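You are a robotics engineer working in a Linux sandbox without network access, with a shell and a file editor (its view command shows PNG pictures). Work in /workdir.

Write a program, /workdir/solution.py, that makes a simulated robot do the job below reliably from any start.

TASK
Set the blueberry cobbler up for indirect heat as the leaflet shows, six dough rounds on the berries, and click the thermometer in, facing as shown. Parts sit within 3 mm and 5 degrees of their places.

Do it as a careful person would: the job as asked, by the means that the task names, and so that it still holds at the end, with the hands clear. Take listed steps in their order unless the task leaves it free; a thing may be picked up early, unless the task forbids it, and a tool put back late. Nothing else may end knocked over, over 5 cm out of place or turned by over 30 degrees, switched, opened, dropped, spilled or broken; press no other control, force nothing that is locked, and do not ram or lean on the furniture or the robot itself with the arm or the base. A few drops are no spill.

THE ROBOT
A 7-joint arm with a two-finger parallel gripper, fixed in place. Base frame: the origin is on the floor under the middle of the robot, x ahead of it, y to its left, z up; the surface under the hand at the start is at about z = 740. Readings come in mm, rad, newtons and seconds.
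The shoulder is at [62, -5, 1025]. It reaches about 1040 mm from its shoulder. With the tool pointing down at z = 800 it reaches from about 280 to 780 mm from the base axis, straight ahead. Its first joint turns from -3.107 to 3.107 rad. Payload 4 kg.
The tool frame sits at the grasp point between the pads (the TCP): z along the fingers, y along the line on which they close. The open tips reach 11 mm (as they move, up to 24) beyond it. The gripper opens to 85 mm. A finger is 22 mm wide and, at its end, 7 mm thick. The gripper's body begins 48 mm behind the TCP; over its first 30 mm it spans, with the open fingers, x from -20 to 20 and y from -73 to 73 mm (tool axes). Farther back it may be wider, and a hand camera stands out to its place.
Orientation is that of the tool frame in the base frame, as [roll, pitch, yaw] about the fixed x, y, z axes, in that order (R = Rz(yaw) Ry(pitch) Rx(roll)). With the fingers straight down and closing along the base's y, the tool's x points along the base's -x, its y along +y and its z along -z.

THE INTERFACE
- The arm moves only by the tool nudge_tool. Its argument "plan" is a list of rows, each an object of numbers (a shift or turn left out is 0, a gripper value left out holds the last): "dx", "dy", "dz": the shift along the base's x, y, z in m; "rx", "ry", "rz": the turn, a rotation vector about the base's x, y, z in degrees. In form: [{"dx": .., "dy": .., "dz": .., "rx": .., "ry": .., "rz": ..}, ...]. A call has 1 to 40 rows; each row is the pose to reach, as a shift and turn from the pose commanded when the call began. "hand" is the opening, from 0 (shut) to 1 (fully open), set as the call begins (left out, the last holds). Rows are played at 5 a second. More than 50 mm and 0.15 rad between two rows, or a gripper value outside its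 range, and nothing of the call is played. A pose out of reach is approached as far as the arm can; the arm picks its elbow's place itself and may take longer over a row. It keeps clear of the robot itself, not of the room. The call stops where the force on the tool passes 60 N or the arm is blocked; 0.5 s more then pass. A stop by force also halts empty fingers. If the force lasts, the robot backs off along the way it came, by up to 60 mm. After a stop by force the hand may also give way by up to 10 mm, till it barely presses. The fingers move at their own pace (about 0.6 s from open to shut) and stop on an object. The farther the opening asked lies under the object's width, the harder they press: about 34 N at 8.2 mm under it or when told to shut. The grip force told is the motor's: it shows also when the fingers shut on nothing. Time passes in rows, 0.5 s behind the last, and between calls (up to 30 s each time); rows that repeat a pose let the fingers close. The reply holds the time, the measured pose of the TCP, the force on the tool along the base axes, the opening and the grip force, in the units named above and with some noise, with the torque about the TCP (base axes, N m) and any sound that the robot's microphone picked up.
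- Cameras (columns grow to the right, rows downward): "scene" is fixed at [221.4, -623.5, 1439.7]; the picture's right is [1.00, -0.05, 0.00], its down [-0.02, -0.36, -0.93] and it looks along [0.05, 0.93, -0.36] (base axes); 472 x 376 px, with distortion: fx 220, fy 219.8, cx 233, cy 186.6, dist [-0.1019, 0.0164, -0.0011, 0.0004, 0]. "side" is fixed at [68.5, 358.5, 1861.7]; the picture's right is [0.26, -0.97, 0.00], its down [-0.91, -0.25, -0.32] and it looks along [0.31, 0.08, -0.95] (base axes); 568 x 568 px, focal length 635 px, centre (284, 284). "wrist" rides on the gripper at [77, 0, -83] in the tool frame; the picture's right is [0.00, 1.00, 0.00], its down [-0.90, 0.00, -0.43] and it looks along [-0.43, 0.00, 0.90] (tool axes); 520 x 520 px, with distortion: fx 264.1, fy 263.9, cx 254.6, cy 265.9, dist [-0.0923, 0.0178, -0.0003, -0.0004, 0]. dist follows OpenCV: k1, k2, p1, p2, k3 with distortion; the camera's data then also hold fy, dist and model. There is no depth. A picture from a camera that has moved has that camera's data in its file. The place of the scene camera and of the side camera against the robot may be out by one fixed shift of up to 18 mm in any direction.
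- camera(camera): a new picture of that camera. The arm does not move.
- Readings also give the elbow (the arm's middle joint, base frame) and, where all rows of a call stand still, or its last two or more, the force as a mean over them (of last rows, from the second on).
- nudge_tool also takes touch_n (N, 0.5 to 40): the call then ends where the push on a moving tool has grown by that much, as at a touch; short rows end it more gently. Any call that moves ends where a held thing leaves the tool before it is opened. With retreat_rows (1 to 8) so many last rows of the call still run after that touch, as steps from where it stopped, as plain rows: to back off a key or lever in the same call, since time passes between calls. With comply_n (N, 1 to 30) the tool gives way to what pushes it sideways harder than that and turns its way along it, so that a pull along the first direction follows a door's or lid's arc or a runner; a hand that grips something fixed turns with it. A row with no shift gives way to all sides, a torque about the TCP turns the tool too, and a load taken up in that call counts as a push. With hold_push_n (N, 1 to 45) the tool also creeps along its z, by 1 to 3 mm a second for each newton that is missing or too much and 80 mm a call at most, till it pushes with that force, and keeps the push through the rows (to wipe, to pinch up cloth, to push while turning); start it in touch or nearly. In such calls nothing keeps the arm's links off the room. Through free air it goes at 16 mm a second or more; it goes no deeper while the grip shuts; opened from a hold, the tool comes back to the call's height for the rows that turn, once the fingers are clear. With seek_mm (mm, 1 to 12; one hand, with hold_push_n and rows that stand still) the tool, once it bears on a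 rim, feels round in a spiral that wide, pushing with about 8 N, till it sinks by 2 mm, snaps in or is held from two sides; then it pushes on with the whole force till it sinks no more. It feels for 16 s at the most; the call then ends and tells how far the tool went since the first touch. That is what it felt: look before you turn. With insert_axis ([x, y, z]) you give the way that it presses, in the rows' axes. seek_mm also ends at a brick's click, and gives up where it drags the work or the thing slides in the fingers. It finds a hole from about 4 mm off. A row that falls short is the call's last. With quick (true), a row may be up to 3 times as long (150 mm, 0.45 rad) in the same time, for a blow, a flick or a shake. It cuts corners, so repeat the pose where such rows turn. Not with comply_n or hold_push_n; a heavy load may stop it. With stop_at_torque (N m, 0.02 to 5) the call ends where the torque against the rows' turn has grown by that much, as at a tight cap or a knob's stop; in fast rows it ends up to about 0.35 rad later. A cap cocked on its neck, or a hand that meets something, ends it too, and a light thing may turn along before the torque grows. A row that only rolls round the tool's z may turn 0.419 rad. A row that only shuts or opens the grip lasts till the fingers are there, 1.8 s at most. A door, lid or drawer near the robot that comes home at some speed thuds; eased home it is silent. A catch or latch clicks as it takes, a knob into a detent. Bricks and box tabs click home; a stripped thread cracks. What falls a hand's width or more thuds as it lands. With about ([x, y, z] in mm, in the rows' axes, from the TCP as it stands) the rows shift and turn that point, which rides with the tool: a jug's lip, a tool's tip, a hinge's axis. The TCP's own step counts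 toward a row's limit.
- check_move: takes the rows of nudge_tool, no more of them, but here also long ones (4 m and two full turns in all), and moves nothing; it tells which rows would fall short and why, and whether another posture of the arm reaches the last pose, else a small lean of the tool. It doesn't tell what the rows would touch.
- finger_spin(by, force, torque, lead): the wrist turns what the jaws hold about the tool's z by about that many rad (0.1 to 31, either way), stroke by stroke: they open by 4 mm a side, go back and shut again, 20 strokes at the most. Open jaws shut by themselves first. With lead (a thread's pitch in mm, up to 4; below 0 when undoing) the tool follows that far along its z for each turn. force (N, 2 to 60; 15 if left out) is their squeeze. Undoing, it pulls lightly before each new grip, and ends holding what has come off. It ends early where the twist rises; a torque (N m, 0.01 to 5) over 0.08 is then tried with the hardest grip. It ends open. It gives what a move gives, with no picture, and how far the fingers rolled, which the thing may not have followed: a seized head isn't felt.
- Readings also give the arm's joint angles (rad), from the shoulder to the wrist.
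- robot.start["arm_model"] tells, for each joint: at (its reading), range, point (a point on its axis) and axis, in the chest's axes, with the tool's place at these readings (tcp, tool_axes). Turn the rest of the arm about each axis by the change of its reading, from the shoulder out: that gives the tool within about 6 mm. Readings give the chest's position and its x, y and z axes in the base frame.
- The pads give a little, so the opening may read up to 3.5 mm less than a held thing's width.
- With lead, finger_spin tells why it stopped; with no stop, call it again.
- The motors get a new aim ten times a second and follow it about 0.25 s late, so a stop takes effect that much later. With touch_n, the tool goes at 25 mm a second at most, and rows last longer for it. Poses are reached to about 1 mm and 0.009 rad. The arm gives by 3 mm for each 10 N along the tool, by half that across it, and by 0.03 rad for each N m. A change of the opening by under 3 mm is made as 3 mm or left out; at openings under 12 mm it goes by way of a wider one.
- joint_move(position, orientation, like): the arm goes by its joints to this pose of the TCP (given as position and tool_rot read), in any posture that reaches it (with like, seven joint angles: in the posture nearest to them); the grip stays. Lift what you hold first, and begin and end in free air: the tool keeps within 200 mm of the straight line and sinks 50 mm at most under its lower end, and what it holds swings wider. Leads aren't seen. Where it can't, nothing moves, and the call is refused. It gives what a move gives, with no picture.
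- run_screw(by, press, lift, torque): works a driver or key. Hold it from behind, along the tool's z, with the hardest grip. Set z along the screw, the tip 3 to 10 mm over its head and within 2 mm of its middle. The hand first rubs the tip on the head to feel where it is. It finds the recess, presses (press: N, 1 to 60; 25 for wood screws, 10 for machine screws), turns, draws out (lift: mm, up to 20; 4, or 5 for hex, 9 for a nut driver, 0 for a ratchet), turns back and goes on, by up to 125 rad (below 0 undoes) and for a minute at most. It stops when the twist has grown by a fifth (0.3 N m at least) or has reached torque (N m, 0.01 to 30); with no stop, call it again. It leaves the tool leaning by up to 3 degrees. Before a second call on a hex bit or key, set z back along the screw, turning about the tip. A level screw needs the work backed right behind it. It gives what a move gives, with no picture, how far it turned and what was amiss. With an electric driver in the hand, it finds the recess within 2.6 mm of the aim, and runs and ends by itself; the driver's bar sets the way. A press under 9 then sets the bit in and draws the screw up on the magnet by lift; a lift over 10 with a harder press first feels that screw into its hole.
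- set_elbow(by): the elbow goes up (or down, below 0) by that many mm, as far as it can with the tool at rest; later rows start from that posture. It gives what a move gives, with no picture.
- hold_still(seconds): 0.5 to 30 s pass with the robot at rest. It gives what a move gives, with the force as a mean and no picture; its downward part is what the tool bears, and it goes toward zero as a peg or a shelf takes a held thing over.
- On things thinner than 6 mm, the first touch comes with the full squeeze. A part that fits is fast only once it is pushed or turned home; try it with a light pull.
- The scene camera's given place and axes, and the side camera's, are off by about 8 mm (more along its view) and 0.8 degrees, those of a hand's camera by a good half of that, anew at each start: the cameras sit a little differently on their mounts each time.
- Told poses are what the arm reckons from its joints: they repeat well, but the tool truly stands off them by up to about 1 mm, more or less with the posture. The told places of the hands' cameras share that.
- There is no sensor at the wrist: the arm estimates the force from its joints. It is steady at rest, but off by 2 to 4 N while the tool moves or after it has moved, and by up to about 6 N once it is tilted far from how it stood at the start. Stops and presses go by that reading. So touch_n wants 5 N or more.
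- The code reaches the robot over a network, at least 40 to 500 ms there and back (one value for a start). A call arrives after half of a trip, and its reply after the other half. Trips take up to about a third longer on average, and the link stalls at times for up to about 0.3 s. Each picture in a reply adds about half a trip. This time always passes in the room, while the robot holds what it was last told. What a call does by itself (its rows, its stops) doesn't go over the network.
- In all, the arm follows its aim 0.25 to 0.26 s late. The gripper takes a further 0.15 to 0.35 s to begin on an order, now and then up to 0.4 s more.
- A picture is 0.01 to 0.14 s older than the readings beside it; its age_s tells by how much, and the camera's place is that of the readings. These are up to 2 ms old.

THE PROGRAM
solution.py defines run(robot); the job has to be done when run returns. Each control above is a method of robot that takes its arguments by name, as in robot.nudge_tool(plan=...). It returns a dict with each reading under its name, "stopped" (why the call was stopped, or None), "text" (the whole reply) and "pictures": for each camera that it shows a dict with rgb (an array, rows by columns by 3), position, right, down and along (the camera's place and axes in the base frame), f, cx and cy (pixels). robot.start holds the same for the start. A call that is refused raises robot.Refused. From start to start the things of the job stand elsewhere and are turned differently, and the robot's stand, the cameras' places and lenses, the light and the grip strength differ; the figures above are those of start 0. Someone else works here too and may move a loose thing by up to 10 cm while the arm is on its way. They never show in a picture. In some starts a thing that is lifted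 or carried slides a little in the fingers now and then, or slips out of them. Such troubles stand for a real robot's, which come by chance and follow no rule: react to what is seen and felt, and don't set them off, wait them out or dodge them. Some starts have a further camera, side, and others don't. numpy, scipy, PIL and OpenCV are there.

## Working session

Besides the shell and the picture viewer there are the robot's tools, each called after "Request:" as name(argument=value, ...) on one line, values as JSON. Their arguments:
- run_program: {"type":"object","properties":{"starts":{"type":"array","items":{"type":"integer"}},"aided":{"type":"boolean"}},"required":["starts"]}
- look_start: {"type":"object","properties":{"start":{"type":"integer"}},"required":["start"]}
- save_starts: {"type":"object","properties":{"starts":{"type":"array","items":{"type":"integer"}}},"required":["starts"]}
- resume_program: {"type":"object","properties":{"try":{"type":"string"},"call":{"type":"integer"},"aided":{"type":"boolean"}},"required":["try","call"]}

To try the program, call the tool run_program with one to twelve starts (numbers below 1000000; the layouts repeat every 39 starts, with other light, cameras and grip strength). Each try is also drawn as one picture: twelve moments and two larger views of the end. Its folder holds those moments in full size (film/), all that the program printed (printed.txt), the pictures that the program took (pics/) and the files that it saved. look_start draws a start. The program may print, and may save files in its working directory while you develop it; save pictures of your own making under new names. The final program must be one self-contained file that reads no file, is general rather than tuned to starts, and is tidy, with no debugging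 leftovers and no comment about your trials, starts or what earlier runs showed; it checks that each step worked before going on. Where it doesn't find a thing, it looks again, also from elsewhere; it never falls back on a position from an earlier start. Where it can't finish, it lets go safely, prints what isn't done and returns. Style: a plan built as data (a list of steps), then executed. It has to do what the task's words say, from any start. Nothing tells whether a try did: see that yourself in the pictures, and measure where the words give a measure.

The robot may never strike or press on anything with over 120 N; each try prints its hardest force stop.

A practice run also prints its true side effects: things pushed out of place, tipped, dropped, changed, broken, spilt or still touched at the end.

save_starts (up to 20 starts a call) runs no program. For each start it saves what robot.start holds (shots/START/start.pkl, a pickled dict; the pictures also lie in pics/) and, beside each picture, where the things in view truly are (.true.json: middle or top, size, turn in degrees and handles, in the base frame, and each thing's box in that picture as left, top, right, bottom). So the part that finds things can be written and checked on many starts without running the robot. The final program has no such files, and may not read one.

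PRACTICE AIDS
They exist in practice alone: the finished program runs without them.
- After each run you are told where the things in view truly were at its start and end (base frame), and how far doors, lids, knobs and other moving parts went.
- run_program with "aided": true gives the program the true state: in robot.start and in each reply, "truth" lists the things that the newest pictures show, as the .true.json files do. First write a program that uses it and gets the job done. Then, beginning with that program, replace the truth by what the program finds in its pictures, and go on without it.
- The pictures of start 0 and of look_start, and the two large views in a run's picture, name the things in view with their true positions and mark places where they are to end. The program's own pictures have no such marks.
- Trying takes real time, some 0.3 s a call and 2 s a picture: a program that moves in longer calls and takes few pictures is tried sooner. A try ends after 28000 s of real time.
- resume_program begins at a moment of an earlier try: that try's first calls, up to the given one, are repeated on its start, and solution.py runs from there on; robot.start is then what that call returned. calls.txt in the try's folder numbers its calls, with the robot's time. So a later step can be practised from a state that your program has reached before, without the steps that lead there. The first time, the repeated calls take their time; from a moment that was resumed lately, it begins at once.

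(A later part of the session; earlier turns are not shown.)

Request:
run_program(starts=[59,60,61,63,65,66,67,68], aided=true)

```text
start 59: the program ran to its end; ended at 496 s after 252 calls; force stops 0; side effects: none; picture: runs/045_start59/film.png
truly, at the start (base frame, mm): iron baking grate middle [640.0, 135.0, 757.0], turned -92.0 degrees; heat shield middle [659.0, 434.0, 750.0], turned -80.0 degrees; wire trivet middle [721.0, -280.0, 755.0], turned -87.0 degrees; blueberry dish middle [442.0, -196.0, 766.0], turned -89.0 degrees; dough round middle [395.0, 301.0, 756.0], turned 126.0 degrees; dough round middle [490.0, 92.0, 758.0], turned 67.0 degrees; dough round middle [461.0, -16.0, 750.0], turned 58.0 degrees; dough round middle [403.0, 479.0, 750.0], turned 31.0 degrees; dough round middle [487.0, 257.0, 758.0], turned -64.0 degrees; dough round middle [672.0, -91.0, 750.0], turned -92.0 degrees; grate thermometer middle [485.0, 524.0, 748.0], turned -83.0 degrees; gas valve middle [495.0, -450.0, 764.0], turned -90.0 degrees; gas valve middle [565.0, -450.0, 764.0], turned -73.0 degrees; gas valve middle [635.0, -450.0, 764.0], turned -56.0 degrees; sealing washer middle [507.0, -535.0, 762.0], turned -90.0 degrees; sealing washer middle [565.0, -535.0, 762.0], turned -90.0 degrees
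truly, at the end (base frame, mm): iron baking grate middle [640.0, 135.0, 757.0], turned -92.0 degrees; heat shield middle [640.0, 149.0, 767.0], turned -92.0 degrees; wire trivet middle [641.0, 149.0, 776.0], turned -92.0 degrees; blueberry dish middle [640.0, 148.0, 817.0], turned 88.0 degrees; dough round middle [666.0, 92.0, 835.0], turned 93.0 degrees; dough round middle [670.0, 203.0, 835.0], turned 11.0 degrees; dough round middle [614.0, 206.0, 835.0], turned 93.0 degrees; dough round middle [668.0, 148.0, 835.0], turned -16.0 degrees; dough round middle [610.0, 93.0, 835.0], turned -136.0 degrees; dough round middle [612.0, 149.0, 835.0], turned -95.0 degrees; grate thermometer middle [557.0, 8.0, 798.0], turned -92.0 degrees; floured board middle [447.0, 173.0, 744.0], turned -95.0 degrees; leaflet middle [892.0, 217.0, 873.0], turned -87.0 degrees; wooden block middle [425.0, 385.0, 751.0], turned -90.0 degrees
Done.

start 60: the program ran to its end; ended at 661 s after 335 calls; force stops 0; side effects: none; picture: runs/045_start60/film.png
truly, at the start (base frame, mm): iron baking grate middle [732.0, -23.0, 757.0], turned -135.0 degrees; heat shield middle [973.0, 144.0, 750.0], turned -54.0 degrees; wire trivet middle [491.0, -271.0, 755.0], turned -140.0 degrees; blueberry dish middle [386.0, -136.0, 766.0], turned 48.0 degrees; dough round middle [664.0, 248.0, 756.0], turned 69.0 degrees; dough round middle [588.0, 151.0, 758.0], turned -112.0 degrees; dough round middle [485.0, 81.0, 756.0], turned 165.0 degrees; dough round middle [717.0, 168.0, 758.0], turned 48.0 degrees; dough round middle [640.0, 98.0, 758.0], turned -43.0 degrees; dough round middle [586.0, 45.0, 758.0], turned -20.0 degrees; grate thermometer middle [826.0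, 372.0, 748.0], turned 114.0 degrees; floured board middle [614.0, 125.0, 744.0], turned -135.0 degrees
truly, at the end (base frame, mm): iron baking grate middle [732.0, -23.0, 757.0], turned -135.0 degrees; heat shield middle [742.0, -12.0, 767.0], turned -135.0 degrees; wire trivet middle [743.0, -12.0, 776.0], turned -135.0 degrees; blueberry dish middle [743.0, -13.0, 817.0], turned -135.0 degrees; dough round middle [763.0, 46.0, 835.0], turned -22.0 degrees; dough round middle [802.0, 5.0, 835.0], turned -126.0 degrees; dough round middle [723.0, 6.0, 835.0], turned -76.0 degrees; dough round middle [723.0, -72.0, 835.0], turned 33.0 degrees; dough round middle [763.0, -33.0, 835.0], turned -72.0 degrees; dough round middle [684.0, -32.0, 835.0], turned 10.0 degrees; grate thermometer middle [584.0, -60.0, 798.0], turned -135.0 degrees; floured board middle [614.0, 125.0, 744.0], turned -135.0 degrees; wooden block middle [750.0, 290.0, 751.0], turned -135.0 degrees; leaflet middle [812.0, -266.0, 873.0], turned -138.0 degrees
Trouble with the heat shield on the grate: the heat shield isn't where it was.
Trouble with the front left dough round: the dough round isn't in the fingers.
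Done.

start 61: the program ran to its end; ended at 611 s after 305 calls; force stops 0; side effects: none; picture: runs/045_start61/film.png
truly, at the start (base frame, mm): iron baking grate middle [486.0, 443.0, 757.0], turned -88.0 degrees; heat shield middle [448.0, 744.0, 750.0], turned 7.0 degrees; wire trivet middle [529.0, 53.0, 755.0], turned -114.0 degrees; blueberry dish middle [315.0, 21.0, 766.0], turned 99.0 degrees; dough round middle [254.0, 810.0, 750.0], turned 155.0 degrees; dough round middle [256.0, 455.0, 758.0], turned -67.0 degrees; dough round middle [245.0, 360.0, 758.0], turned -144.0 degrees; dough round middle [324.0, 558.0, 758.0], turned 91.0 degrees; dough round middle [459.0, 245.0, 750.0], turned -153.0 degrees; dough round middle [324.0, 325.0, 755.0], turned -109.0 degrees; grate thermometer middle [231.0, 540.0, 755.0], turned 160.0 degrees; floured board middle [293.0, 455.0, 744.0], turned -90.0 degrees; wooden block middle [275.0, 685.0, 751.0], turned -90.0 degrees
truly, at the end (base frame, mm): iron baking grate middle [486.0, 443.0, 757.0], turned -88.0 degrees; heat shield middle [486.0, 456.0, 767.0], turned 92.0 degrees; wire trivet middle [486.0, 457.0, 776.0], turned -88.0 degrees; blueberry dish middle [486.0, 456.0, 817.0], turned -88.0 degrees; dough round middle [459.0, 456.0, 835.0], turned 80.0 degrees; dough round middle [512.0, 513.0, 835.0], turned -6.0 degrees; dough round middle [456.0, 511.0, 835.0], turned -123.0 degrees; dough round middle [514.0, 458.0, 835.0], turned 40.0 degrees; dough round middle [515.0, 402.0, 835.0], turned -55.0 degrees; dough round middle [460.0, 400.0, 835.0], turned -122.0 degrees; grate thermometer middle [412.0, 311.0, 798.0], turned -88.0 degrees; floured board middle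 [293.0, 455.0, 744.0], turned -90.0 degrees; leaflet middle [713.0, 430.0, 873.0], turned -91.0 degrees; wooden block middle [275.0, 685.0, 751.0], turned -90.0 degrees
Done.

start 63: the program ran to its end; ended at 675 s after 356 calls; force stops 0; side effects: none; picture: runs/045_start63/film.png
truly, at the start (base frame, mm): iron baking grate middle [473.0, -433.0, 757.0], turned -178.0 degrees; heat shield middle [756.0, -416.0, 750.0], turned 178.0 degrees; wire trivet middle [117.0, -542.0, 755.0], turned -173.0 degrees; blueberry dish middle [77.0, -296.0, 766.0], turned -3.0 degrees; dough round middle [426.0, -257.0, 758.0], turned -2.0 degrees; dough round middle [527.0, -268.0, 758.0], turned -18.0 degrees; dough round middle [372.0, -193.0, 754.0], turned 80.0 degrees; dough round middle [836.0, -249.0, 750.0], turned -47.0 degrees; dough round middle [347.0, -282.0, 750.0], turned -174.0 degrees; dough round middle [653.0, -261.0, 750.0], turned -55.0 degrees; grate thermometer middle [758.0, -172.0, 748.0], turned -99.0 degrees; floured board middle [505.0, -243.0, 744.0], turned 180.0 degrees; gas valve middle [-100.0, -365.0, 764.0], turned -163.0 degrees; leaflet middle [510.0, -690.0, 873.0], turned -179.0 degrees; gas valve middle [-100.0, -435.0, 764.0], turned -146.0 degrees
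truly, at the end (base frame, mm): iron baking grate middle [473.0, -433.0, 757.0], turned -178.0 degrees; heat shield middle [488.0, -432.0, 767.0], turned -178.0 degrees; wire trivet middle [487.0, -433.0, 776.0], turned -178.0 degrees; blueberry dish middle [486.0, -432.0, 817.0], turned -178.0 degrees; dough round middle [487.0, -461.0, 835.0], turned -46.0 degrees; dough round middle [541.0, -402.0, 835.0], turned -27.0 degrees; dough round middle [430.0, -406.0, 835.0], turned 21.0 degrees; dough round middle [485.0, -405.0, 835.0], turned -113.0 degrees; dough round middle [543.0, -457.0, 835.0], turned -98.0 degrees; dough round middle [432.0, -462.0, 835.0], turned -82.0 degrees; grate thermometer middle [339.0, -359.0, 798.0], turned -178.0 degrees; floured board middle [505.0, -243.0, 744.0], turned -180.0 degrees; leaflet middle [510.0, -690.0, 873.0], turned -179.0 degrees; wooden block middle [733.0, -225.0, 751.0], turned -178.0 degrees
Done.

start 65: the program ran to its end; ended at 789 s after 396 calls; force stops 0; side effects: none; picture: runs/045_start65/film.png
truly, at the start (base frame, mm): iron baking grate middle [535.0, -430.0, 757.0], turned -180.0 degrees; heat shield middle [796.0, -413.0, 750.0], turned -91.0 degrees; wire trivet middle [190.0, -642.0, 755.0], turned -69.0 degrees; blueberry dish middle [212.0, -273.0, 766.0], turned 175.0 degrees; dough round middle [686.0, -176.0, 755.0], turned -11.0 degrees; dough round middle [555.0, -171.0, 757.0], turned 60.0 degrees; dough round middle [406.0, -289.0, 750.0], turned -14.0 degrees; dough round middle [655.0, -271.0, 758.0], turned -110.0 degrees; dough round middle [558.0, -258.0, 758.0], turned 48.0 degrees; dough round middle [481.0, -295.0, 758.0], turned -169.0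 degrees; grate thermometer middle [886.0, -229.0, 748.0], turned 139.0 degrees; floured board middle [559.0, -239.0, 744.0], turned -178.0 degrees
truly, at the end (base frame, mm): iron baking grate middle [535.0, -430.0, 757.0], turned -180.0 degrees; heat shield middle [550.0, -430.0, 767.0], turned 0.0 degrees; wire trivet middle [549.0, -430.0, 776.0], turned 0.0 degrees; blueberry dish middle [549.0, -429.0, 817.0], turned 0.0 degrees; dough round middle [548.0, -403.0, 835.0], turned -71.0 degrees; dough round middle [548.0, -458.0, 835.0], turned 38.0 degrees; dough round middle [604.0, -458.0, 835.0], turned 77.0 degrees; dough round middle [605.0, -402.0, 835.0], turned -125.0 degrees; dough round middle [493.0, -402.0, 835.0], turned 33.0 degrees; dough round middle [493.0, -458.0, 835.0], turned -147.0 degrees; grate thermometer middle [404.0, -353.0, 798.0], turned -179.0 degrees; floured board middle [559.0, -239.0, 744.0], turned -178.0 degrees; leaflet middle [581.0, -689.0, 873.0], turned 174.0 degrees; wooden block middle [785.0, -225.0, 751.0], turned -180.0 degrees
Trouble with the thermometer clicked in, facing the front: the thermometer doesn't go into the socket.
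Done.

start 66: the program ran to its end; ended at 667 s after 333 calls; force stops 0; side effects: none; picture: runs/045_start66/film.png
truly, at the start (base frame, mm): iron baking grate middle [530.0, 435.0, 757.0], turned -90.0 degrees; heat shield middle [489.0, 754.0, 750.0], turned -175.0 degrees; wire trivet middle [550.0, 143.0, 755.0], turned -90.0 degrees; blueberry dish middle [366.0, 127.0, 766.0], turned -85.0 degrees; dough round middle [302.0, 508.0, 758.0], turned -94.0 degrees; dough round middle [385.0, 548.0, 756.0], turned -76.0 degrees; dough round middle [364.0, 307.0, 757.0], turned 166.0 degrees; dough round middle [521.0, 621.0, 750.0], turned 76.0 degrees; dough round middle [306.0, 366.0, 758.0], turned -100.0 degrees; dough round middle [278.0, 594.0, 750.0], turned 81.0 degrees; grate thermometer middle [322.0, 448.0, 756.0], turned 34.0 degrees; floured board middle [334.0, 430.0, 744.0], turned -94.0 degrees; leaflet middle [758.0, 437.0, 873.0], turned -86.0 degrees
truly, at the end (base frame, mm): iron baking grate middle [530.0, 435.0, 757.0], turned -90.0 degrees; heat shield middle [531.0, 448.0, 767.0], turned 90.0 degrees; wire trivet middle [531.0, 449.0, 776.0], turned -90.0 degrees; blueberry dish middle [531.0, 449.0, 817.0], turned 90.0 degrees; dough round middle [559.0, 393.0, 835.0], turned -117.0 degrees; dough round middle [558.0, 448.0, 835.0], turned -116.0 degrees; dough round middle [502.0, 504.0, 835.0], turned -124.0 degrees; dough round middle [558.0, 506.0, 835.0], turned 129.0 degrees; dough round middle [503.0, 394.0, 835.0], turned -115.0 degrees; dough round middle [504.0, 449.0, 835.0], turned 20.0 degrees; grate thermometer middle [452.0, 304.0, 798.0], turned -90.0 degrees; floured board middle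 [334.0, 430.0, 744.0], turned -94.0 degrees; leaflet middle [758.0, 437.0, 873.0], turned -86.0 degrees; wooden block middle [325.0, 685.0, 751.0], turned -90.0 degrees
Trouble with the heat shield on the grate: the heat shield isn't where it was.
Trouble with the back middle dough round: the dough round isn't in the fingers.
Trouble with the back middle dough round: the dough round isn't in the fingers.
Done.

start 67: the program ran to its end; ended at 543 s after 281 calls; force stops 0; side effects: none; picture: runs/045_start67/film.png
truly, at the start (base frame, mm): iron baking grate middle [528.0, -498.0, 757.0], turned -178.0 degrees; heat shield middle [828.0, -471.0, 750.0], turned -117.0 degrees; wire trivet middle [164.0, -642.0, 755.0], turned 174.0 degrees; blueberry dish middle [206.0, -321.0, 766.0], turned -164.0 degrees; dough round middle [675.0, -225.0, 757.0], turned 107.0 degrees; dough round middle [577.0, -220.0, 756.0], turned -66.0 degrees; dough round middle [479.0, -256.0, 758.0], turned -134.0 degrees; dough round middle [631.0, -330.0, 758.0], turned -111.0 degrees; dough round middle [555.0, -330.0, 758.0], turned -88.0 degrees; dough round middle [486.0, -342.0, 758.0], turned 110.0 degrees; grate thermometer middle [902.0, -266.0, 748.0], turned -46.0 degrees; floured board middle [555.0, -293.0, 744.0], turned 180.0 degrees; wooden block middle [785.0, -275.0, 751.0], turned -180.0 degrees
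truly, at the end (base frame, mm): iron baking grate middle [528.0, -498.0, 757.0], turned -178.0 degrees; heat shield middle [541.0, -498.0, 767.0], turned -178.0 degrees; wire trivet middle [542.0, -497.0, 776.0], turned -178.0 degrees; blueberry dish middle [542.0, -497.0, 817.0], turned 2.0 degrees; dough round middle [542.0, -470.0, 835.0], turned 36.0 degrees; dough round middle [599.0, -467.0, 835.0], turned -119.0 degrees; dough round middle [486.0, -472.0, 835.0], turned -144.0 degrees; dough round middle [544.0, -526.0, 835.0], turned -155.0 degrees; dough round middle [488.0, -527.0, 835.0], turned -101.0 degrees; dough round middle [599.0, -524.0, 835.0], turned 103.0 degrees; grate thermometer middle [394.0, -425.0, 798.0], turned -178.0 degrees; floured board middle [555.0, -293.0, 744.0], turned 180.0 degrees; leaflet middle [529.0, -739.0, 873.0], turned 180.0 degrees; wooden block middle [785.0, -275.0, 751.0], turned -180.0 degrees
Done.

start 68: the program ran to its end; ended at 573 s after 302 calls; force stops 0; side effects: none; picture: runs/045_start68/film.png
truly, at the start (base frame, mm): iron baking grate middle [539.0, 467.0, 757.0], turned -89.0 degrees; heat shield middle [528.0, 784.0, 750.0], turned 88.0 degrees; wire trivet middle [664.0, 91.0, 755.0], turned -151.0 degrees; blueberry dish middle [365.0, 162.0, 766.0], turned -96.0 degrees; dough round middle [371.0, 577.0, 758.0], turned -144.0 degrees; dough round middle [269.0, 509.0, 756.0], turned 114.0 degrees; dough round middle [284.0, 373.0, 754.0], turned -64.0 degrees; dough round middle [400.0, 676.0, 750.0], turned 4.0 degrees; dough round middle [341.0, 466.0, 758.0], turned 178.0 degrees; dough round middle [395.0, 396.0, 758.0], turned 9.0 degrees; grate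 thermometer middle [295.0, 635.0, 753.0], turned 161.0 degrees; floured board middle [343.0, 505.0, 744.0], turned -90.0 degrees
truly, at the end (base frame, mm): iron baking grate middle [539.0, 467.0, 757.0], turned -89.0 degrees; heat shield middle [539.0, 482.0, 767.0], turned 91.0 degrees; wire trivet middle [540.0, 481.0, 776.0], turned -88.0 degrees; blueberry dish middle [538.0, 482.0, 817.0], turned 91.0 degrees; dough round middle [509.0, 537.0, 835.0], turned -158.0 degrees; dough round middle [568.0, 482.0, 835.0], turned -2.0 degrees; dough round middle [511.0, 481.0, 835.0], turned 40.0 degrees; dough round middle [565.0, 539.0, 835.0], turned -9.0 degrees; dough round middle [511.0, 425.0, 835.0], turned -151.0 degrees; dough round middle [568.0, 426.0, 835.0], turned 3.0 degrees; grate thermometer middle [464.0, 335.0, 798.0], turned -88.0 degrees; floured board middle [343.0, 505.0, 744.0], turned -90.0 degrees; leaflet middle [792.0, 490.0, 873.0], turned -84.0 degrees; wooden block middle [325.0, 735.0, 751.0], turned -90.0 degrees
Done.
```

```bash
cd /workdir && python3 dev/rep.py 045 | cut -c1-190; grep -h "beneath" runs/045_*/log.txt | cut -c1-110
```

```text
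##### 045_start59 == None t 495.40
heat shield on the gr #12 hold (0.93 False [ 0.5 -0.3 -0.3] [-20.9  -0.7  -0. ]) 2.80 31.60 err [-3.6 -1.  29.4] yaw -0.1 truetilt 1
thermometer clicked i grip thermometer lean 50 (0 1.58)
  snap -1.80 -0.60 10.20) 14.00 36.2
  rounds 40.4/2.1 42.0/1.4 41.2/1.9 41.2/2.1 42.0/0.6 41.2/2.1
  END shi 0.5 z767 a0 | tri 0.5 z776 a0 | dis 1.1 z817 a0 | rou 0.5 z835 | rou 1.1 z835 | rou 0.5 z835 | rou 0.5 z835 | rou 1.1 z835 | rou 1.1 z835 | the 0.9 z798 a0
##### 045_start60 == None t 661.10
heat shield on the gr !! Trouble with the heat shield on the grate: the heat shield isn't where it was.
front left dough roun lost 41.60 0.10
front left dough roun !! Trouble with the front left dough round: the dough round isn't in the fingers.
thermometer clicked i grip thermometer lean 50 (0 1.61)
  snap -3.40 -1.90 8.60) 14.10 41.0
  rounds 40.7/1.5 42.0/0.7 40.7/1.2 40.3/1.8 41.6/0.8 40.3/1.8 41.6/0.8 42.0/0.1
  END shi 1.1 z767 a0 | tri 1.6 z776 a0 | dis 1.1 z817 a0 | rou 1.3 z835 | rou 1.8 z835 | rou 1.1 z835 | rou 1.0 z835 | rou 1.3 z835 | rou 1.7 z835 | the 0.6 z798 a0
##### 045_start61 == None t 610.60
front middle dough ro #31 sits dish (0 0) 0.76 miss 2.35 [-0.2 -2.3] err [-0.1 -0.8  0.2] yaw -0.4 truetilt 0
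front left dough roun nudge 259.10 stopped in row 12: the held thing left the tool; t ()  (0.60 0.36) (0.00 0.20 -1.20) 41.70 0.50
front left dough roun #37 sits dough round (-56 -28) 0.89 miss 2.24 [-1.3  0.3] err [-0.5 -0.2  0.2] yaw 0.0 truetilt 0
thermometer clicked i grip thermometer lean 50 (0 1.61)
  snap -2.40 -2.40 11.60) 14.00 30.7
  rounds 42.0/1.3 41.7/0.5 42.0/1.1 40.3/1.3 41.7/1.6 42.0/1.4 42.0/0.9
  END shi 1.1 z767 a0 | tri 0.5 z776 a0 | dis 1.1 z817 a0 | rou 1.5 z835 | rou 1.0 z835 | rou 1.1 z835 | rou 0.5 z835 | rou 0.4 z835 | rou 0.5 z835 | the 1.3 z798 a0
##### 045_start63 == None t 675.10
front left dough roun #36 sits dough round (-56 -28) 0.86 miss 2.54 [ 0.3 -0.2] err [-0.9  0.7  0.8] yaw 0.0 truetilt 0
front left dough roun #41 sits dough round (-56 -28) 0.90 miss 3.17 [-2.   2.5] err [-0.9  1.   0.8] yaw 0.0 truetilt 0
front right dough rou #51 sits dough round (56 -28) 0.75 miss 2.19 [-2.2  0.1] err [-1.   1.3  0.8] yaw 0.0 truetilt 0
front right dough rou grip dough round lean 12 (0.12 1.63)
thermometer clicked i grip thermometer lean 24 (1.24 1.56)
thermometer clicked i #77 hold (0.94 True [ 0.1 -0.  -0.1] [ 1.9 10.2 20.9]) 16.00 28.30 err [-1.2  5.1 -1.3] yaw 22.0 truetilt 91
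thermometer clicked i #78 hold (1.00 True [ 0.1  0.  -0. ] [-0.  0. 21.]) 16.00 28.80 err [ 3.7 -4.4  0.1] yaw 20.9 truetilt 112
thermometer clicked i grip thermometer lean 42 (0.20 1.55)
thermometer clicked i #83 hold (0.79 True [ 0.1 -0.3 -5.7] [-0.1 -2.8 -0. ]) 46.10 28.30 err [-0.7 -4.3 -0.2] yaw -4.8 truetilt 0
thermometer clicked i tip [-0.3 -1.1 -5.3] 5.17
  snap -1.20 -3.50 21.20) 13.90 28.4
  rounds 41.1/1.8 42.0/0.9 40.8/1.5 41.1/1.7 41.1/1.1 41.1/1.3 41.7/1.2 42.0/1.2 40.8/1.4
  END shi 1.1 z767 a0 | tri 0.5 z776 a0 | dis 1.1 z817 a0 | rou 1.1 z835 | rou 1.1 z835 | rou 0.5 z835 | rou 1.1 z835 | rou 1.8 z835 | rou 0.4 z835 | the 1.0 z798 a0
##### 045_start65 == None t 788.70
dish on the trivet t  #23 hold (0.64 False [ 0.7 -1.   3.6] [-2.   0.  -0.1]) 3.50 32.60 err [-1.2  0.5 -3.1] yaw 0.4 truetilt 1
dish on the trivet t  #24 hold (0.70 False [0.5 0.  3.8] [-1.8 -0.4  0.2]) 3.50 32.10 err [ 0.7 -2.3 -3.5] yaw -0.4 truetilt 1
dish on the trivet t  #25 sits dish (0 0) 0.80 miss 2.28 [-1.8 -1.4] err [-1.1 -0.7 -0.1] yaw 0.3 truetilt 0
thermometer clicked i grip thermometer lean 50 (0 1.59)
thermometer clicked i tip [ 0.4  0.4 -6.2] 1.55
thermometer clicked i tip [-0.1  0.3 -6.3] 2.06
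thermometer clicked i #84 hold (0.78 True [-0.  -0.1 -2.7] [-0.  -2.8 -0.6]) 46.00 35.80 err [-0.1 -2.3  0.1] yaw -14.7 truetilt 1
thermometer clicked i tip [ 1.7  2.8 -1.1] 2.62
thermometer clicked i tip [-0.  -2.2 -5.9] 0.82
thermometer clicked i #88 hold (0.92 True [-0.2 -0.  -2. ] [-0.1 -5.6  0.4]) 46.00 36.00 err [-0.7 -2.2  0.4] yaw 1.8 truetilt 5
thermometer clicked i tip [ 1.9  9.2 -0.6] 5.75
thermometer clicked i #89 hold (0.93 True [-0.3 -0.3 -1.9] [ 0.1 -6.5  0.3]) 46.00 35.80 err [-0.4 -1.2 -0.5] yaw 0.3 truetilt 5
thermometer clicked i tip [-1.1 -8.4 -0.2] 4.57
thermometer clicked i !! Trouble with the thermometer clicked in, facing the front: the thermometer doesn't go into the socket.
thermometer clicked i #92 hold (0.72 True [-0.1 -0.3  0.6] [ 0.1 -6.8  0.2]) 46.00 35.70 err [-0.  -0.3  1. ] yaw 0.8 truetilt 96
thermometer clicked i grip thermometer lean 50 (0 1.59)
thermometer clicked i tip [-0.2 -0.2 -6.1] 0.95
thermometer clicked i tip [ 0.4  0.1 -5.8] 1.36
  snap -2.60 -1.00 14.70) 14.00 35.3
  rounds 40.6/1.2 41.7/1.3 40.6/1.3 41.7/0.7 42.1/0.8 40.2/1.6
  END shi 1.0 z767 a0 | tri 0.0 z776 a0 | dis 1.0 z817 a0 | rou 1.4 z835 | rou 1.0 z835 | rou 1.0 z835 | rou 0.0 z835 | rou 0.0 z835 | rou 0.0 z835 | the 1.1 z798 a1
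##### 045_start66 == None t 666.90
heat shield on the gr !! Trouble with the heat shield on the grate: the heat shield isn't where it was.
heat shield on the gr #16 hold (0.75 False [0.1 0.1 0.2] [ 0.8 -2.8  0.6]) 3.20 32.80 err [-2.2 -0.   7.1] yaw -1.2 truetilt 3
back middle dough rou lost 42.00 0.00
back middle dough rou !! Trouble with the back middle dough round: the dough round isn't in the fingers.
back middle dough rou lost 42.00 0.10
back middle dough rou !! Trouble with the back middle dough round: the dough round isn't in the fingers.
back middle dough rou #61 sits dough round (0 28) 0.98 miss 2.27 [2.2 0.7] err [ 0.1 -0.4 -0.8] yaw 0.0 truetilt 0
  snap -0.20 -1.60 8.90) 14.00 38.1
  rounds 40.0/1.5 40.5/2.1 42.0/1.5 42.4/0.7 42.4/0.4 40.5/2.4 42.4/0.5 42.0/1.3 42.0/0.8
  END shi 1.4 z767 a0 | tri 1.0 z776 a0 | dis 1.0 z817 a0 | rou 1.0 z835 | rou 1.0 z835 | rou 1.0 z835 | rou 1.0 z835 | rou 1.4 z835 | rou 2.0 z835 | the 0.5 z798 a0
##### 045_start67 == None t 542.80
trivet in the shield  #18 hold (0.73 False [ 0.8 -0.1  1.2] [-17.    0.   -0.5]) 48.00 35.70 err [-4.1 -1.  -0.4] yaw -0.1 truetilt 0
front left dough roun nudge 242.70 stopped in row 1: the held thing left the tool; th ()  (36.40 0.11) (-2.40 1.10 -0.20) 42.50 0.80
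thermometer clicked i grip thermometer lean 50 (0 1.55)
  snap -2.20 2.50 11.20) 14.00 35.8
  rounds 42.0/1.3 41.5/1.7 42.0/1.0 40.5/2.1 41.5/0.9
  END shi 1.1 z767 a0 | tri 0.5 z776 a0 | dis 0.5 z817 a0 | rou 1.1 z835 | rou 2.1 z835 | rou 1.1 z835 | rou 1.1 z835 | rou 1.1 z835 | rou 0.5 z835 | the 0.9 z798 a0
##### 045_start68 == None t 572.50
dish on the trivet t  #25 sits dish (0 0) 0.86 miss 2.41 [ 1.8 -1.6] err [ 0.1 -0.7 -0.2] yaw 0.3 truetilt 0
back right dough roun #62 sits dough round (0 28) 0.85 miss 2.22 [ 1.5 -0.2] err [ 0.  -0.1 -0.2] yaw 0.0 truetilt 0
thermometer clicked i grip thermometer lean 50 (0 1.59)
  snap -0.10 -1.10 18.30) 14.00 33.9
  rounds 42.0/1.8 41.6/1.3 42.0/1.1 40.4/1.9 41.6/1.1 42.0/1.5
  END shi 1.0 z767 a0 | tri 1.2 z776 a1 | dis 1.3 z817 a0 | rou 0.9 z835 | rou 1.4 z835 | rou 0.5 z835 | rou 1.7 z835 | rou 0.9 z835 | rou 0.6 z835 | the 0.7 z798 a1
  #20 beneath heat shield 0.98 [-0.2  0.4] miss 1.06 err [-0.6 -0.6 -0.3] yaw -0.3 truetilt 0 before err [-1. 
  #26 beneath trivet 0.96 [0.5 0. ] miss 1.07 err [-1.  -1.  -0.5] yaw -0.4 truetilt 0 before err [-1.  -0.5 -
  #23 beneath heat shield 1.00 [-0.5 -0. ] miss 1.26 err [ 0.2 -0.1 -0.3] yaw -0.2 truetilt 0 before err [-0.1
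  #29 beneath trivet 0.96 [ 0.4 -0.4] miss 1.36 err [-1.4 -0.5 -0.5] yaw -0.4 truetilt 0 before err [-0.8 -0.5
  #20 beneath heat shield 0.80 [-1.   0.1] miss 0.44 err [ 0.1  0.8 -1.1] yaw -0.5 truetilt 0 before err [ 0.1
  #26 beneath trivet 0.84 [ 0.3 -0.3] miss 1.89 err [-0.7 -1.2  0.2] yaw -0.4 truetilt 0 before err [-0.4 -0.9
  #20 beneath heat shield 0.93 [-0.2  0.1] miss 1.10 err [-0.3  0.4  1. ] yaw -0.3 truetilt 0 before err [-0.5
  #26 beneath trivet 0.99 [ 0.  -0.3] miss 1.34 err [-0.6  1.4  0.8] yaw -0.3 truetilt 0 before err [-0.6  1.1
  #20 beneath heat shield 0.96 [ 0.4 -0.1] miss 0.47 err [-1.   0.2  0.1] yaw -0.2 truetilt 0 before err [-0.6
  #26 beneath trivet 0.98 [0.  0.1] miss 1.33 err [-1.3  0.3 -0.1] yaw -0.3 truetilt 0 before err [-1.2  0.5 -
  #32 beneath trivet 0.97 [0.1 0.2] miss 1.43 err [-1.4  0.1 -0.1] yaw -0.4 truetilt 0 before err [-1.3  0.3 -
  #38 beneath trivet 0.98 [-0.3 -0.2] miss 1.15 err [-1.1  0.3 -0.1] yaw -0.2 truetilt 0 before err [-1.4  0.1
  #23 beneath heat shield 0.83 [0.5 0.3] miss 2.06 err [ 0.1 -0.5 -1.8] yaw -0.1 truetilt 0 before err [-0.2  
  #29 beneath trivet 0.99 [ 0.4 -0.3] miss 1.02 err [-0.6 -0.8 -0.8] yaw -0.2 truetilt 0 before err [-0.3 -0.4
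  #20 beneath heat shield 0.99 [-0.2  0.2] miss 0.65 err [ 1.3 -0.4  0.4] yaw 0.4 truetilt 0 before err [ 1.1 
  #26 beneath trivet 0.88 [ 0.4 -0.3] miss 1.10 err [ 0.1 -0.3  0.2] yaw 0.5 truetilt 0 before err [ 0.6 -0.6 
  #20 beneath heat shield 0.95 [0.1 0.7] miss 0.53 err [-0.1 -0.1  0. ] yaw 0.5 truetilt 0 before err [-0.8 -0
  #26 beneath trivet 1.00 [-0.3 -0.3] miss 0.98 err [-0.4  0.  -0.2] yaw 0.2 truetilt 0 before err [-0.1 -0.3 
  #32 beneath trivet 1.00 [-0.   0.6] miss 1.13 err [-0.8  0.1 -0.2] yaw 0.3 truetilt 0 before err [-1.4  0.  
```

```bash
cd /workdir && awk '/== the thermometer/,0' runs/045_start65/log.txt | grep -v seek | cut -c1-170 | head -70; echo; grep -h "tip\b\|touch\|worked in" runs/04[345]_*/log.txt | cut -c1-70 | paste - - - | head -50
```

```text
== the thermometer clicked in, facing the front t 499.20
  #71 top thermometer [ 895.9 -217.3  747.4] tilt 1.0 err [-0.3  0.  -0.3] yaw 0.2 truetilt 91
  #71 top thermometer [ 895.9 -217.3  747.4] tilt 1.0 err [-0.3  0.  -0.3] yaw 0.2 truetilt 91
  by joints 20 24.07
  by joints 60 24.25
  by joints 110 24.57
  way 20.00
  grip thermometer lean 45 (0.56 0.88)
  near 0.99 (1.03 1.79)
  #72 near thermometer [ 895.8 -217.2  747.4] tilt 1.0 err [-0.3  0.1 -0.3] yaw 0.2 truetilt 91
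  shut 46.00 36.00 (-2.30 -1.00 -2.80) [-0.3  0.4 -0.3]
  #73 hold (0.95 False [0.4 0.1 1.5] [-0.1 -1.8  1.1]) 46.00 35.70 err [-0.5 -0.6  2.3] yaw 1.5 truetilt 91
  by joints 20 24.07
  by joints 60 24.25
  by joints 110 24.57
  way 20.00
  #74 hold (0.91 False [0.5 0.5 0.5] [-0.1 -2.2  0.9]) 46.00 35.50 err [-0.3 -0.6  1.6] yaw 1.4 truetilt 114
  lowered [ 0.4 -0.2  0.8] [ 0.  -0.5 -0.9] -1.20 46.00 35.20
  #76 top thermometer [ 216.1 -605.5  747.4] tilt 1.0 err [-0.9 -0.4 -0.3] yaw 0.4 truetilt 91
  way 14.19
  grip thermometer lean 50 (0 1.59)
  near 0.88 (0.32 2.22)
  #77 near thermometer [ 216.2 -605.4  747.4] tilt 1.0 err [-0.8 -0.3 -0.3] yaw 0.7 truetilt 91
  shut 46.00 35.70 (0.50 2.10 0.60) [ 0.2 -0.4 -0.6]
  #78 hold (0.72 False [-0.4 -0.1  1.9] [0.1 0.2 0.4]) 46.00 35.90 err [-0.2 -0.1  2.2] yaw 0.8 truetilt 91
  way 13.96
  #79 hold (0.76 False [-0.3 -0.2 -0.7] [0.  0.6 0.6]) 46.00 35.90 err [ 0.  -0.7  0.3] yaw -38.7 truetilt 0
  socket 0.66 [-0.5 -0.1 -0. ] False
  #80 hold (0.73 False [-0.4 -0.3 -0.8] [ 0.1 -1.5 -0.4]) 46.00 36.10 err [ 0.  -1.1  0. ] yaw -4.0 truetilt 0
  tip [ 0.4  0.4 -6.2] 1.55
  #81 hold (0.76 False [-0.4 -0.3 -0.8] [0.1 0.2 0.8]) 46.00 35.70 err [ 0.  -1.3 -0. ] yaw -86.5 truetilt 1
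  #82 hold (0.75 False [-0.2 -0.1 -1. ] [ 0.1 -2.2  0.1]) 46.00 36.20 err [-0.4 -0.6 -0.1] yaw 0.4 truetilt 1
  tip [-0.1  0.3 -6.3] 2.06
  #83 hold (0.81 False [-0.5 -0.2 -0.7] [ 0.  -0.5  0.6]) 46.00 36.10 err [-0.5 -1.3  0.5] yaw 34.2 truetilt 1
    nudge 612.40 stopped in row 7: the force on the tool changed by ()  (8.75 0.29) (0.30 -0.20 0.10) 46.00 35.80
  #84 hold (0.78 True [-0.  -0.1 -2.7] [-0.  -2.8 -0.6]) 46.00 35.80 err [-0.1 -2.3  0.1] yaw -14.7 truetilt 1
  tip [ 1.7  2.8 -1.1] 2.62
  #85 hold (0.84 False [-0.2 -0.3 -2.3] [-0.1 -2.9  0.5]) 46.00 35.60 err [-0.3 -2.5 -0.5] yaw 9.5 truetilt 1
  #86 hold (0.63 False [-0.9 -0.1 -0. ] [ 0.1 -1.2 -0.5]) 46.00 35.90 err [-0.5 -1.1  0.3] yaw -29.3 truetilt 3
  tip [-0.  -2.2 -5.9] 0.82
  #87 hold (0.85 False [-0.6 -0.3 -0.7] [ 0.  -3.2  0.3]) 46.00 35.90 err [ 0.  -0.9  0.3] yaw 8.9 truetilt 4
    nudge 630.90 stopped in row 8: the force on the tool changed by ()  (8.94 0.32) (1.30 -1.30 -1.50) 46.00 36.00
  #88 hold (0.92 True [-0.2 -0.  -2. ] [-0.1 -5.6  0.4]) 46.00 36.00 err [-0.7 -2.2  0.4] yaw 1.8 truetilt 5
  tip [ 1.9  9.2 -0.6] 5.75
  #89 hold (0.93 True [-0.3 -0.3 -1.9] [ 0.1 -6.5  0.3]) 46.00 35.80 err [-0.4 -1.2 -0.5] yaw 0.3 truetilt 5
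    nudge 639.10 stopped in row 8: the force on the tool changed by ()  (9.03 0.59) (2.40 3.20 -1.30) 46.00 35.90
  #90 hold (0.79 False [-1.  -0.1 -0. ] [ 0.1 -2.5  0.2]) 46.00 35.90 err [-0.6 -0.8 -0.1] yaw -0.1 truetilt 2
  tip [-1.1 -8.4 -0.2] 4.57
  #91 hold (0.84 False [-1.  -0.  -0.1] [ 0.1 -3.4  0.1]) 46.00 35.80 err [-0.  -0.9  0. ] yaw 1.8 truetilt 1
!! Trouble with the thermometer clicked in, facing the front: the thermometer doesn't go into the socket.
  way 14.69
  #92 hold (0.72 True [-0.1 -0.3  0.6] [ 0.1 -6.8  0.2]) 46.00 35.70 err [-0.  -0.3  1. ] yaw 0.8 truetilt 96
  lowered [ 0. -0.  0.] [-0.2  0.3  0.6] 2.60 46.00 36.00
  #94 top thermometer [ 216.1 -605.   747.4] tilt 1.0 err [-0.9  0.2 -0.3] yaw 0.5 truetilt 91
  way 14.23
  grip thermometer lean 50 (0 1.59)
  near 0.90 (0.42 2.48)
  #95 near thermometer [ 216.2 -605.   747.4] tilt 1.0 err [-0.8  0.2 -0.3] yaw 0.5 truetilt 91
  shut 46.00 36.00 (-0.80 -1.00 2.60) [ 0.5 -0.7 -0.1]
  #96 hold (0.84 False [-0.5 -0.2  0.6] [ 0.1 -1.2  0.1]) 46.00 35.50 err [-0.3  0.   0.4] yaw 0.4 truetilt 91
  way 13.92
  #97 hold (0.86 False [-0.3 -0.1 -1.1] [ 0.  -1.1 -0.1]) 46.00 35.90 err [-0.5 -1.6  0.3] yaw 1.7 truetilt 0
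  socket 0.61 [-0.7 -0.2  0. ] False
  #98 hold (0.70 False [-0.5  0.  -1.3] [-0.  -1.3 -0.1]) 46.00 35.70 err [-0.7 -1.3  0.1] yaw -16.7 truetilt 0
  tip [-0.2 -0.2 -6.1] 0.95
  #99 hold (0.79 False [-0.4 -0.1 -1. ] [-0.  -0.4  0.6]) 46.00 36.20 err [-0.8 -1.8 -0.5] yaw 70.8 truetilt 1
  #100 hold (0.70 False [-0.7 -0.2 -1. ] [ 0.1 -1.6 -0.5]) 46.00 35.40 err [-0.3 -1.1  0.3] yaw -31.5 truetilt 1
  tip [ 0.4  0.1 -5.8] 1.36
  #101 hold (0.78 False [-0.7 -0.2 -1.2] [-0.  -0.7  0.3]) 46.00 35.90 err [-0.3 -1.1  0.5] yaw 21.3 truetilt 1
    nudge 742.30 stopped in row 10: the force on the tool changed b ()  (3.53 0.52) (0.40 1.10 -1.20) 46.00 35.50

  touch [-0.3  0.4  3.1]	  worked in [ 0.2 -0.3  1.6] (-1.10 0.30 6.20)	  tip [-0.6  1.  -8.1] 0.85
  touch [-0.7  1.   4.1]	  worked in [0.5 0.  0.4] (-0.40 10.00 6.90)	  tip [ 0.8  0.5 -9.5] 0.41
  touch [0.1 0.3 4.5]	  worked in [ 0.1 -0.2  0.8] (-1.60 2.90 7.30)	  tip [-0.5  0.2 -9.3] 1.08
  touch [ 0.2 -0.4  5.1]	  worked in [ 0.4 -0.7  0.9] (-1.70 -6.60 8.60)	  tip [-0.7 -0.3 -9.3] 1.93
  touch [0.1 0.5 4.3]	  worked in [0.2 0.1 0.4] (-2.80 -1.10 9.90)	  tip [-0.5 -0.3 -9.7] 2.97
  touch [-0.4 -0.1  4.5]	  worked in [-0.2 -0.1  0.8] (-2.30 -1.60 8.30)	  tip [-1.2  0.5 -9.3] 0.92
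  touch [0.1 0.4 1.5]	  worked in [ 0.1 -0.1 -0. ] (-1.20 1.80 3.50)	  tip [-0.4  0.9 -9.3] 0.99
  touch [ 0.9 -0.7  4.4]	  worked in [ 0.2 -0.2  0.3] (-1.80 -0.60 5.20)	  tip [-1.  -0.2 -9.7] 1.50
  touch [-0.6 -0.1  3.2]	  worked in [-1.1 -0.9  1.2] (-3.90 4.20 3.20)	  tip [-0.7 -0.8 -9.2] 0.68
  touch [ 0.1 -0.3  3.2]	  worked in [ 0.1 -0.4  0.4] (-0.20 -2.60 6.00)	  tip [ 0.1  0.  -9.9] 0.53
  tip [ 1.   1.6 -8.6] 2.02	  tip [ 0.1 -0.7 -6.5] 0.71	  tip [ 0.2 -0.4 -6.2] 0.42
  tip [-0.1 -0.4 -6.7] 1.60	  tip [ 3.4  4.7 -1.3] 1.95	  touch [0.7 0.1 2.5]
  worked in [-0.1 -0.3 -0.6] (-0.70 0.80 5.00)	  tip [ 0.4  0.2 -9.3] 7.86	  touch [-0.2  0.5  4.5]
  worked in [0.9 0.3 0.5] (-0.30 0.80 7.70)	  tip [ 1.   0.3 -8.8] 0.36	  touch [ 0.3 -0.2  4.4]
  worked in [ 1.3 -0.4  3. ] (-2.60 -3.00 8.60)	  tip [-0.5 -0.6 -6.3] 3.98	  touch [-0.2 -0.3  4.3]
  worked in [ 1.2 -0.   0.3] (-4.00 -1.40 5.70)	  tip [-0.3  0.1 -8.8] 2.57	  touch [-0.7  0.2  5.2]
  worked in [-0.4 -1.2  0.2] (-3.50 -1.60 5.40)	  tip [-0.2 -0.8 -9. ] 1.36	  tip [ 0.2  0.7 -8.6] 1.12
  tip [-0.3 -0.5 -8.6] 1.03	  tip [ 0.1  0.4 -8.2] 1.31	  tip [-0.3 -1.1 -5.3] 5.17
  touch [ 0.  -0.2  3.7]	  worked in [-0.1 -0.8 -0.4] (-1.80 0.60 5.00)	  tip [ 0.2 -0.  -9.7] 0.32
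  tip [ 0.4  0.4 -6.2] 1.55	  tip [-0.1  0.3 -6.3] 2.06	  tip [ 1.7  2.8 -1.1] 2.62
  tip [-0.  -2.2 -5.9] 0.82	  tip [ 1.9  9.2 -0.6] 5.75	  tip [-1.1 -8.4 -0.2] 4.57
  tip [-0.2 -0.2 -6.1] 0.95	  tip [ 0.4  0.1 -5.8] 1.36	  touch [-0.3 -0.6  3.5]
  worked in [0.2 0.2 0.1] (-3.10 1.00 6.30)	  tip [-0.3 -0.1 -9.4] 1.70	  touch [0.3 0.4 1.2]
  worked in [0.6 0.1 0.6] (0.60 -2.00 9.70)	  tip [ 0.6  0.2 -9.8] 1.89	  tip [-0.7  0.4 -8.6] 1.22
  touch [0.7 0.3 4.6]	  worked in [0.7 0.4 0.6] (2.80 -0.20 6.90)	  tip [ 0.  -0.1 -9.1] 1.23
```

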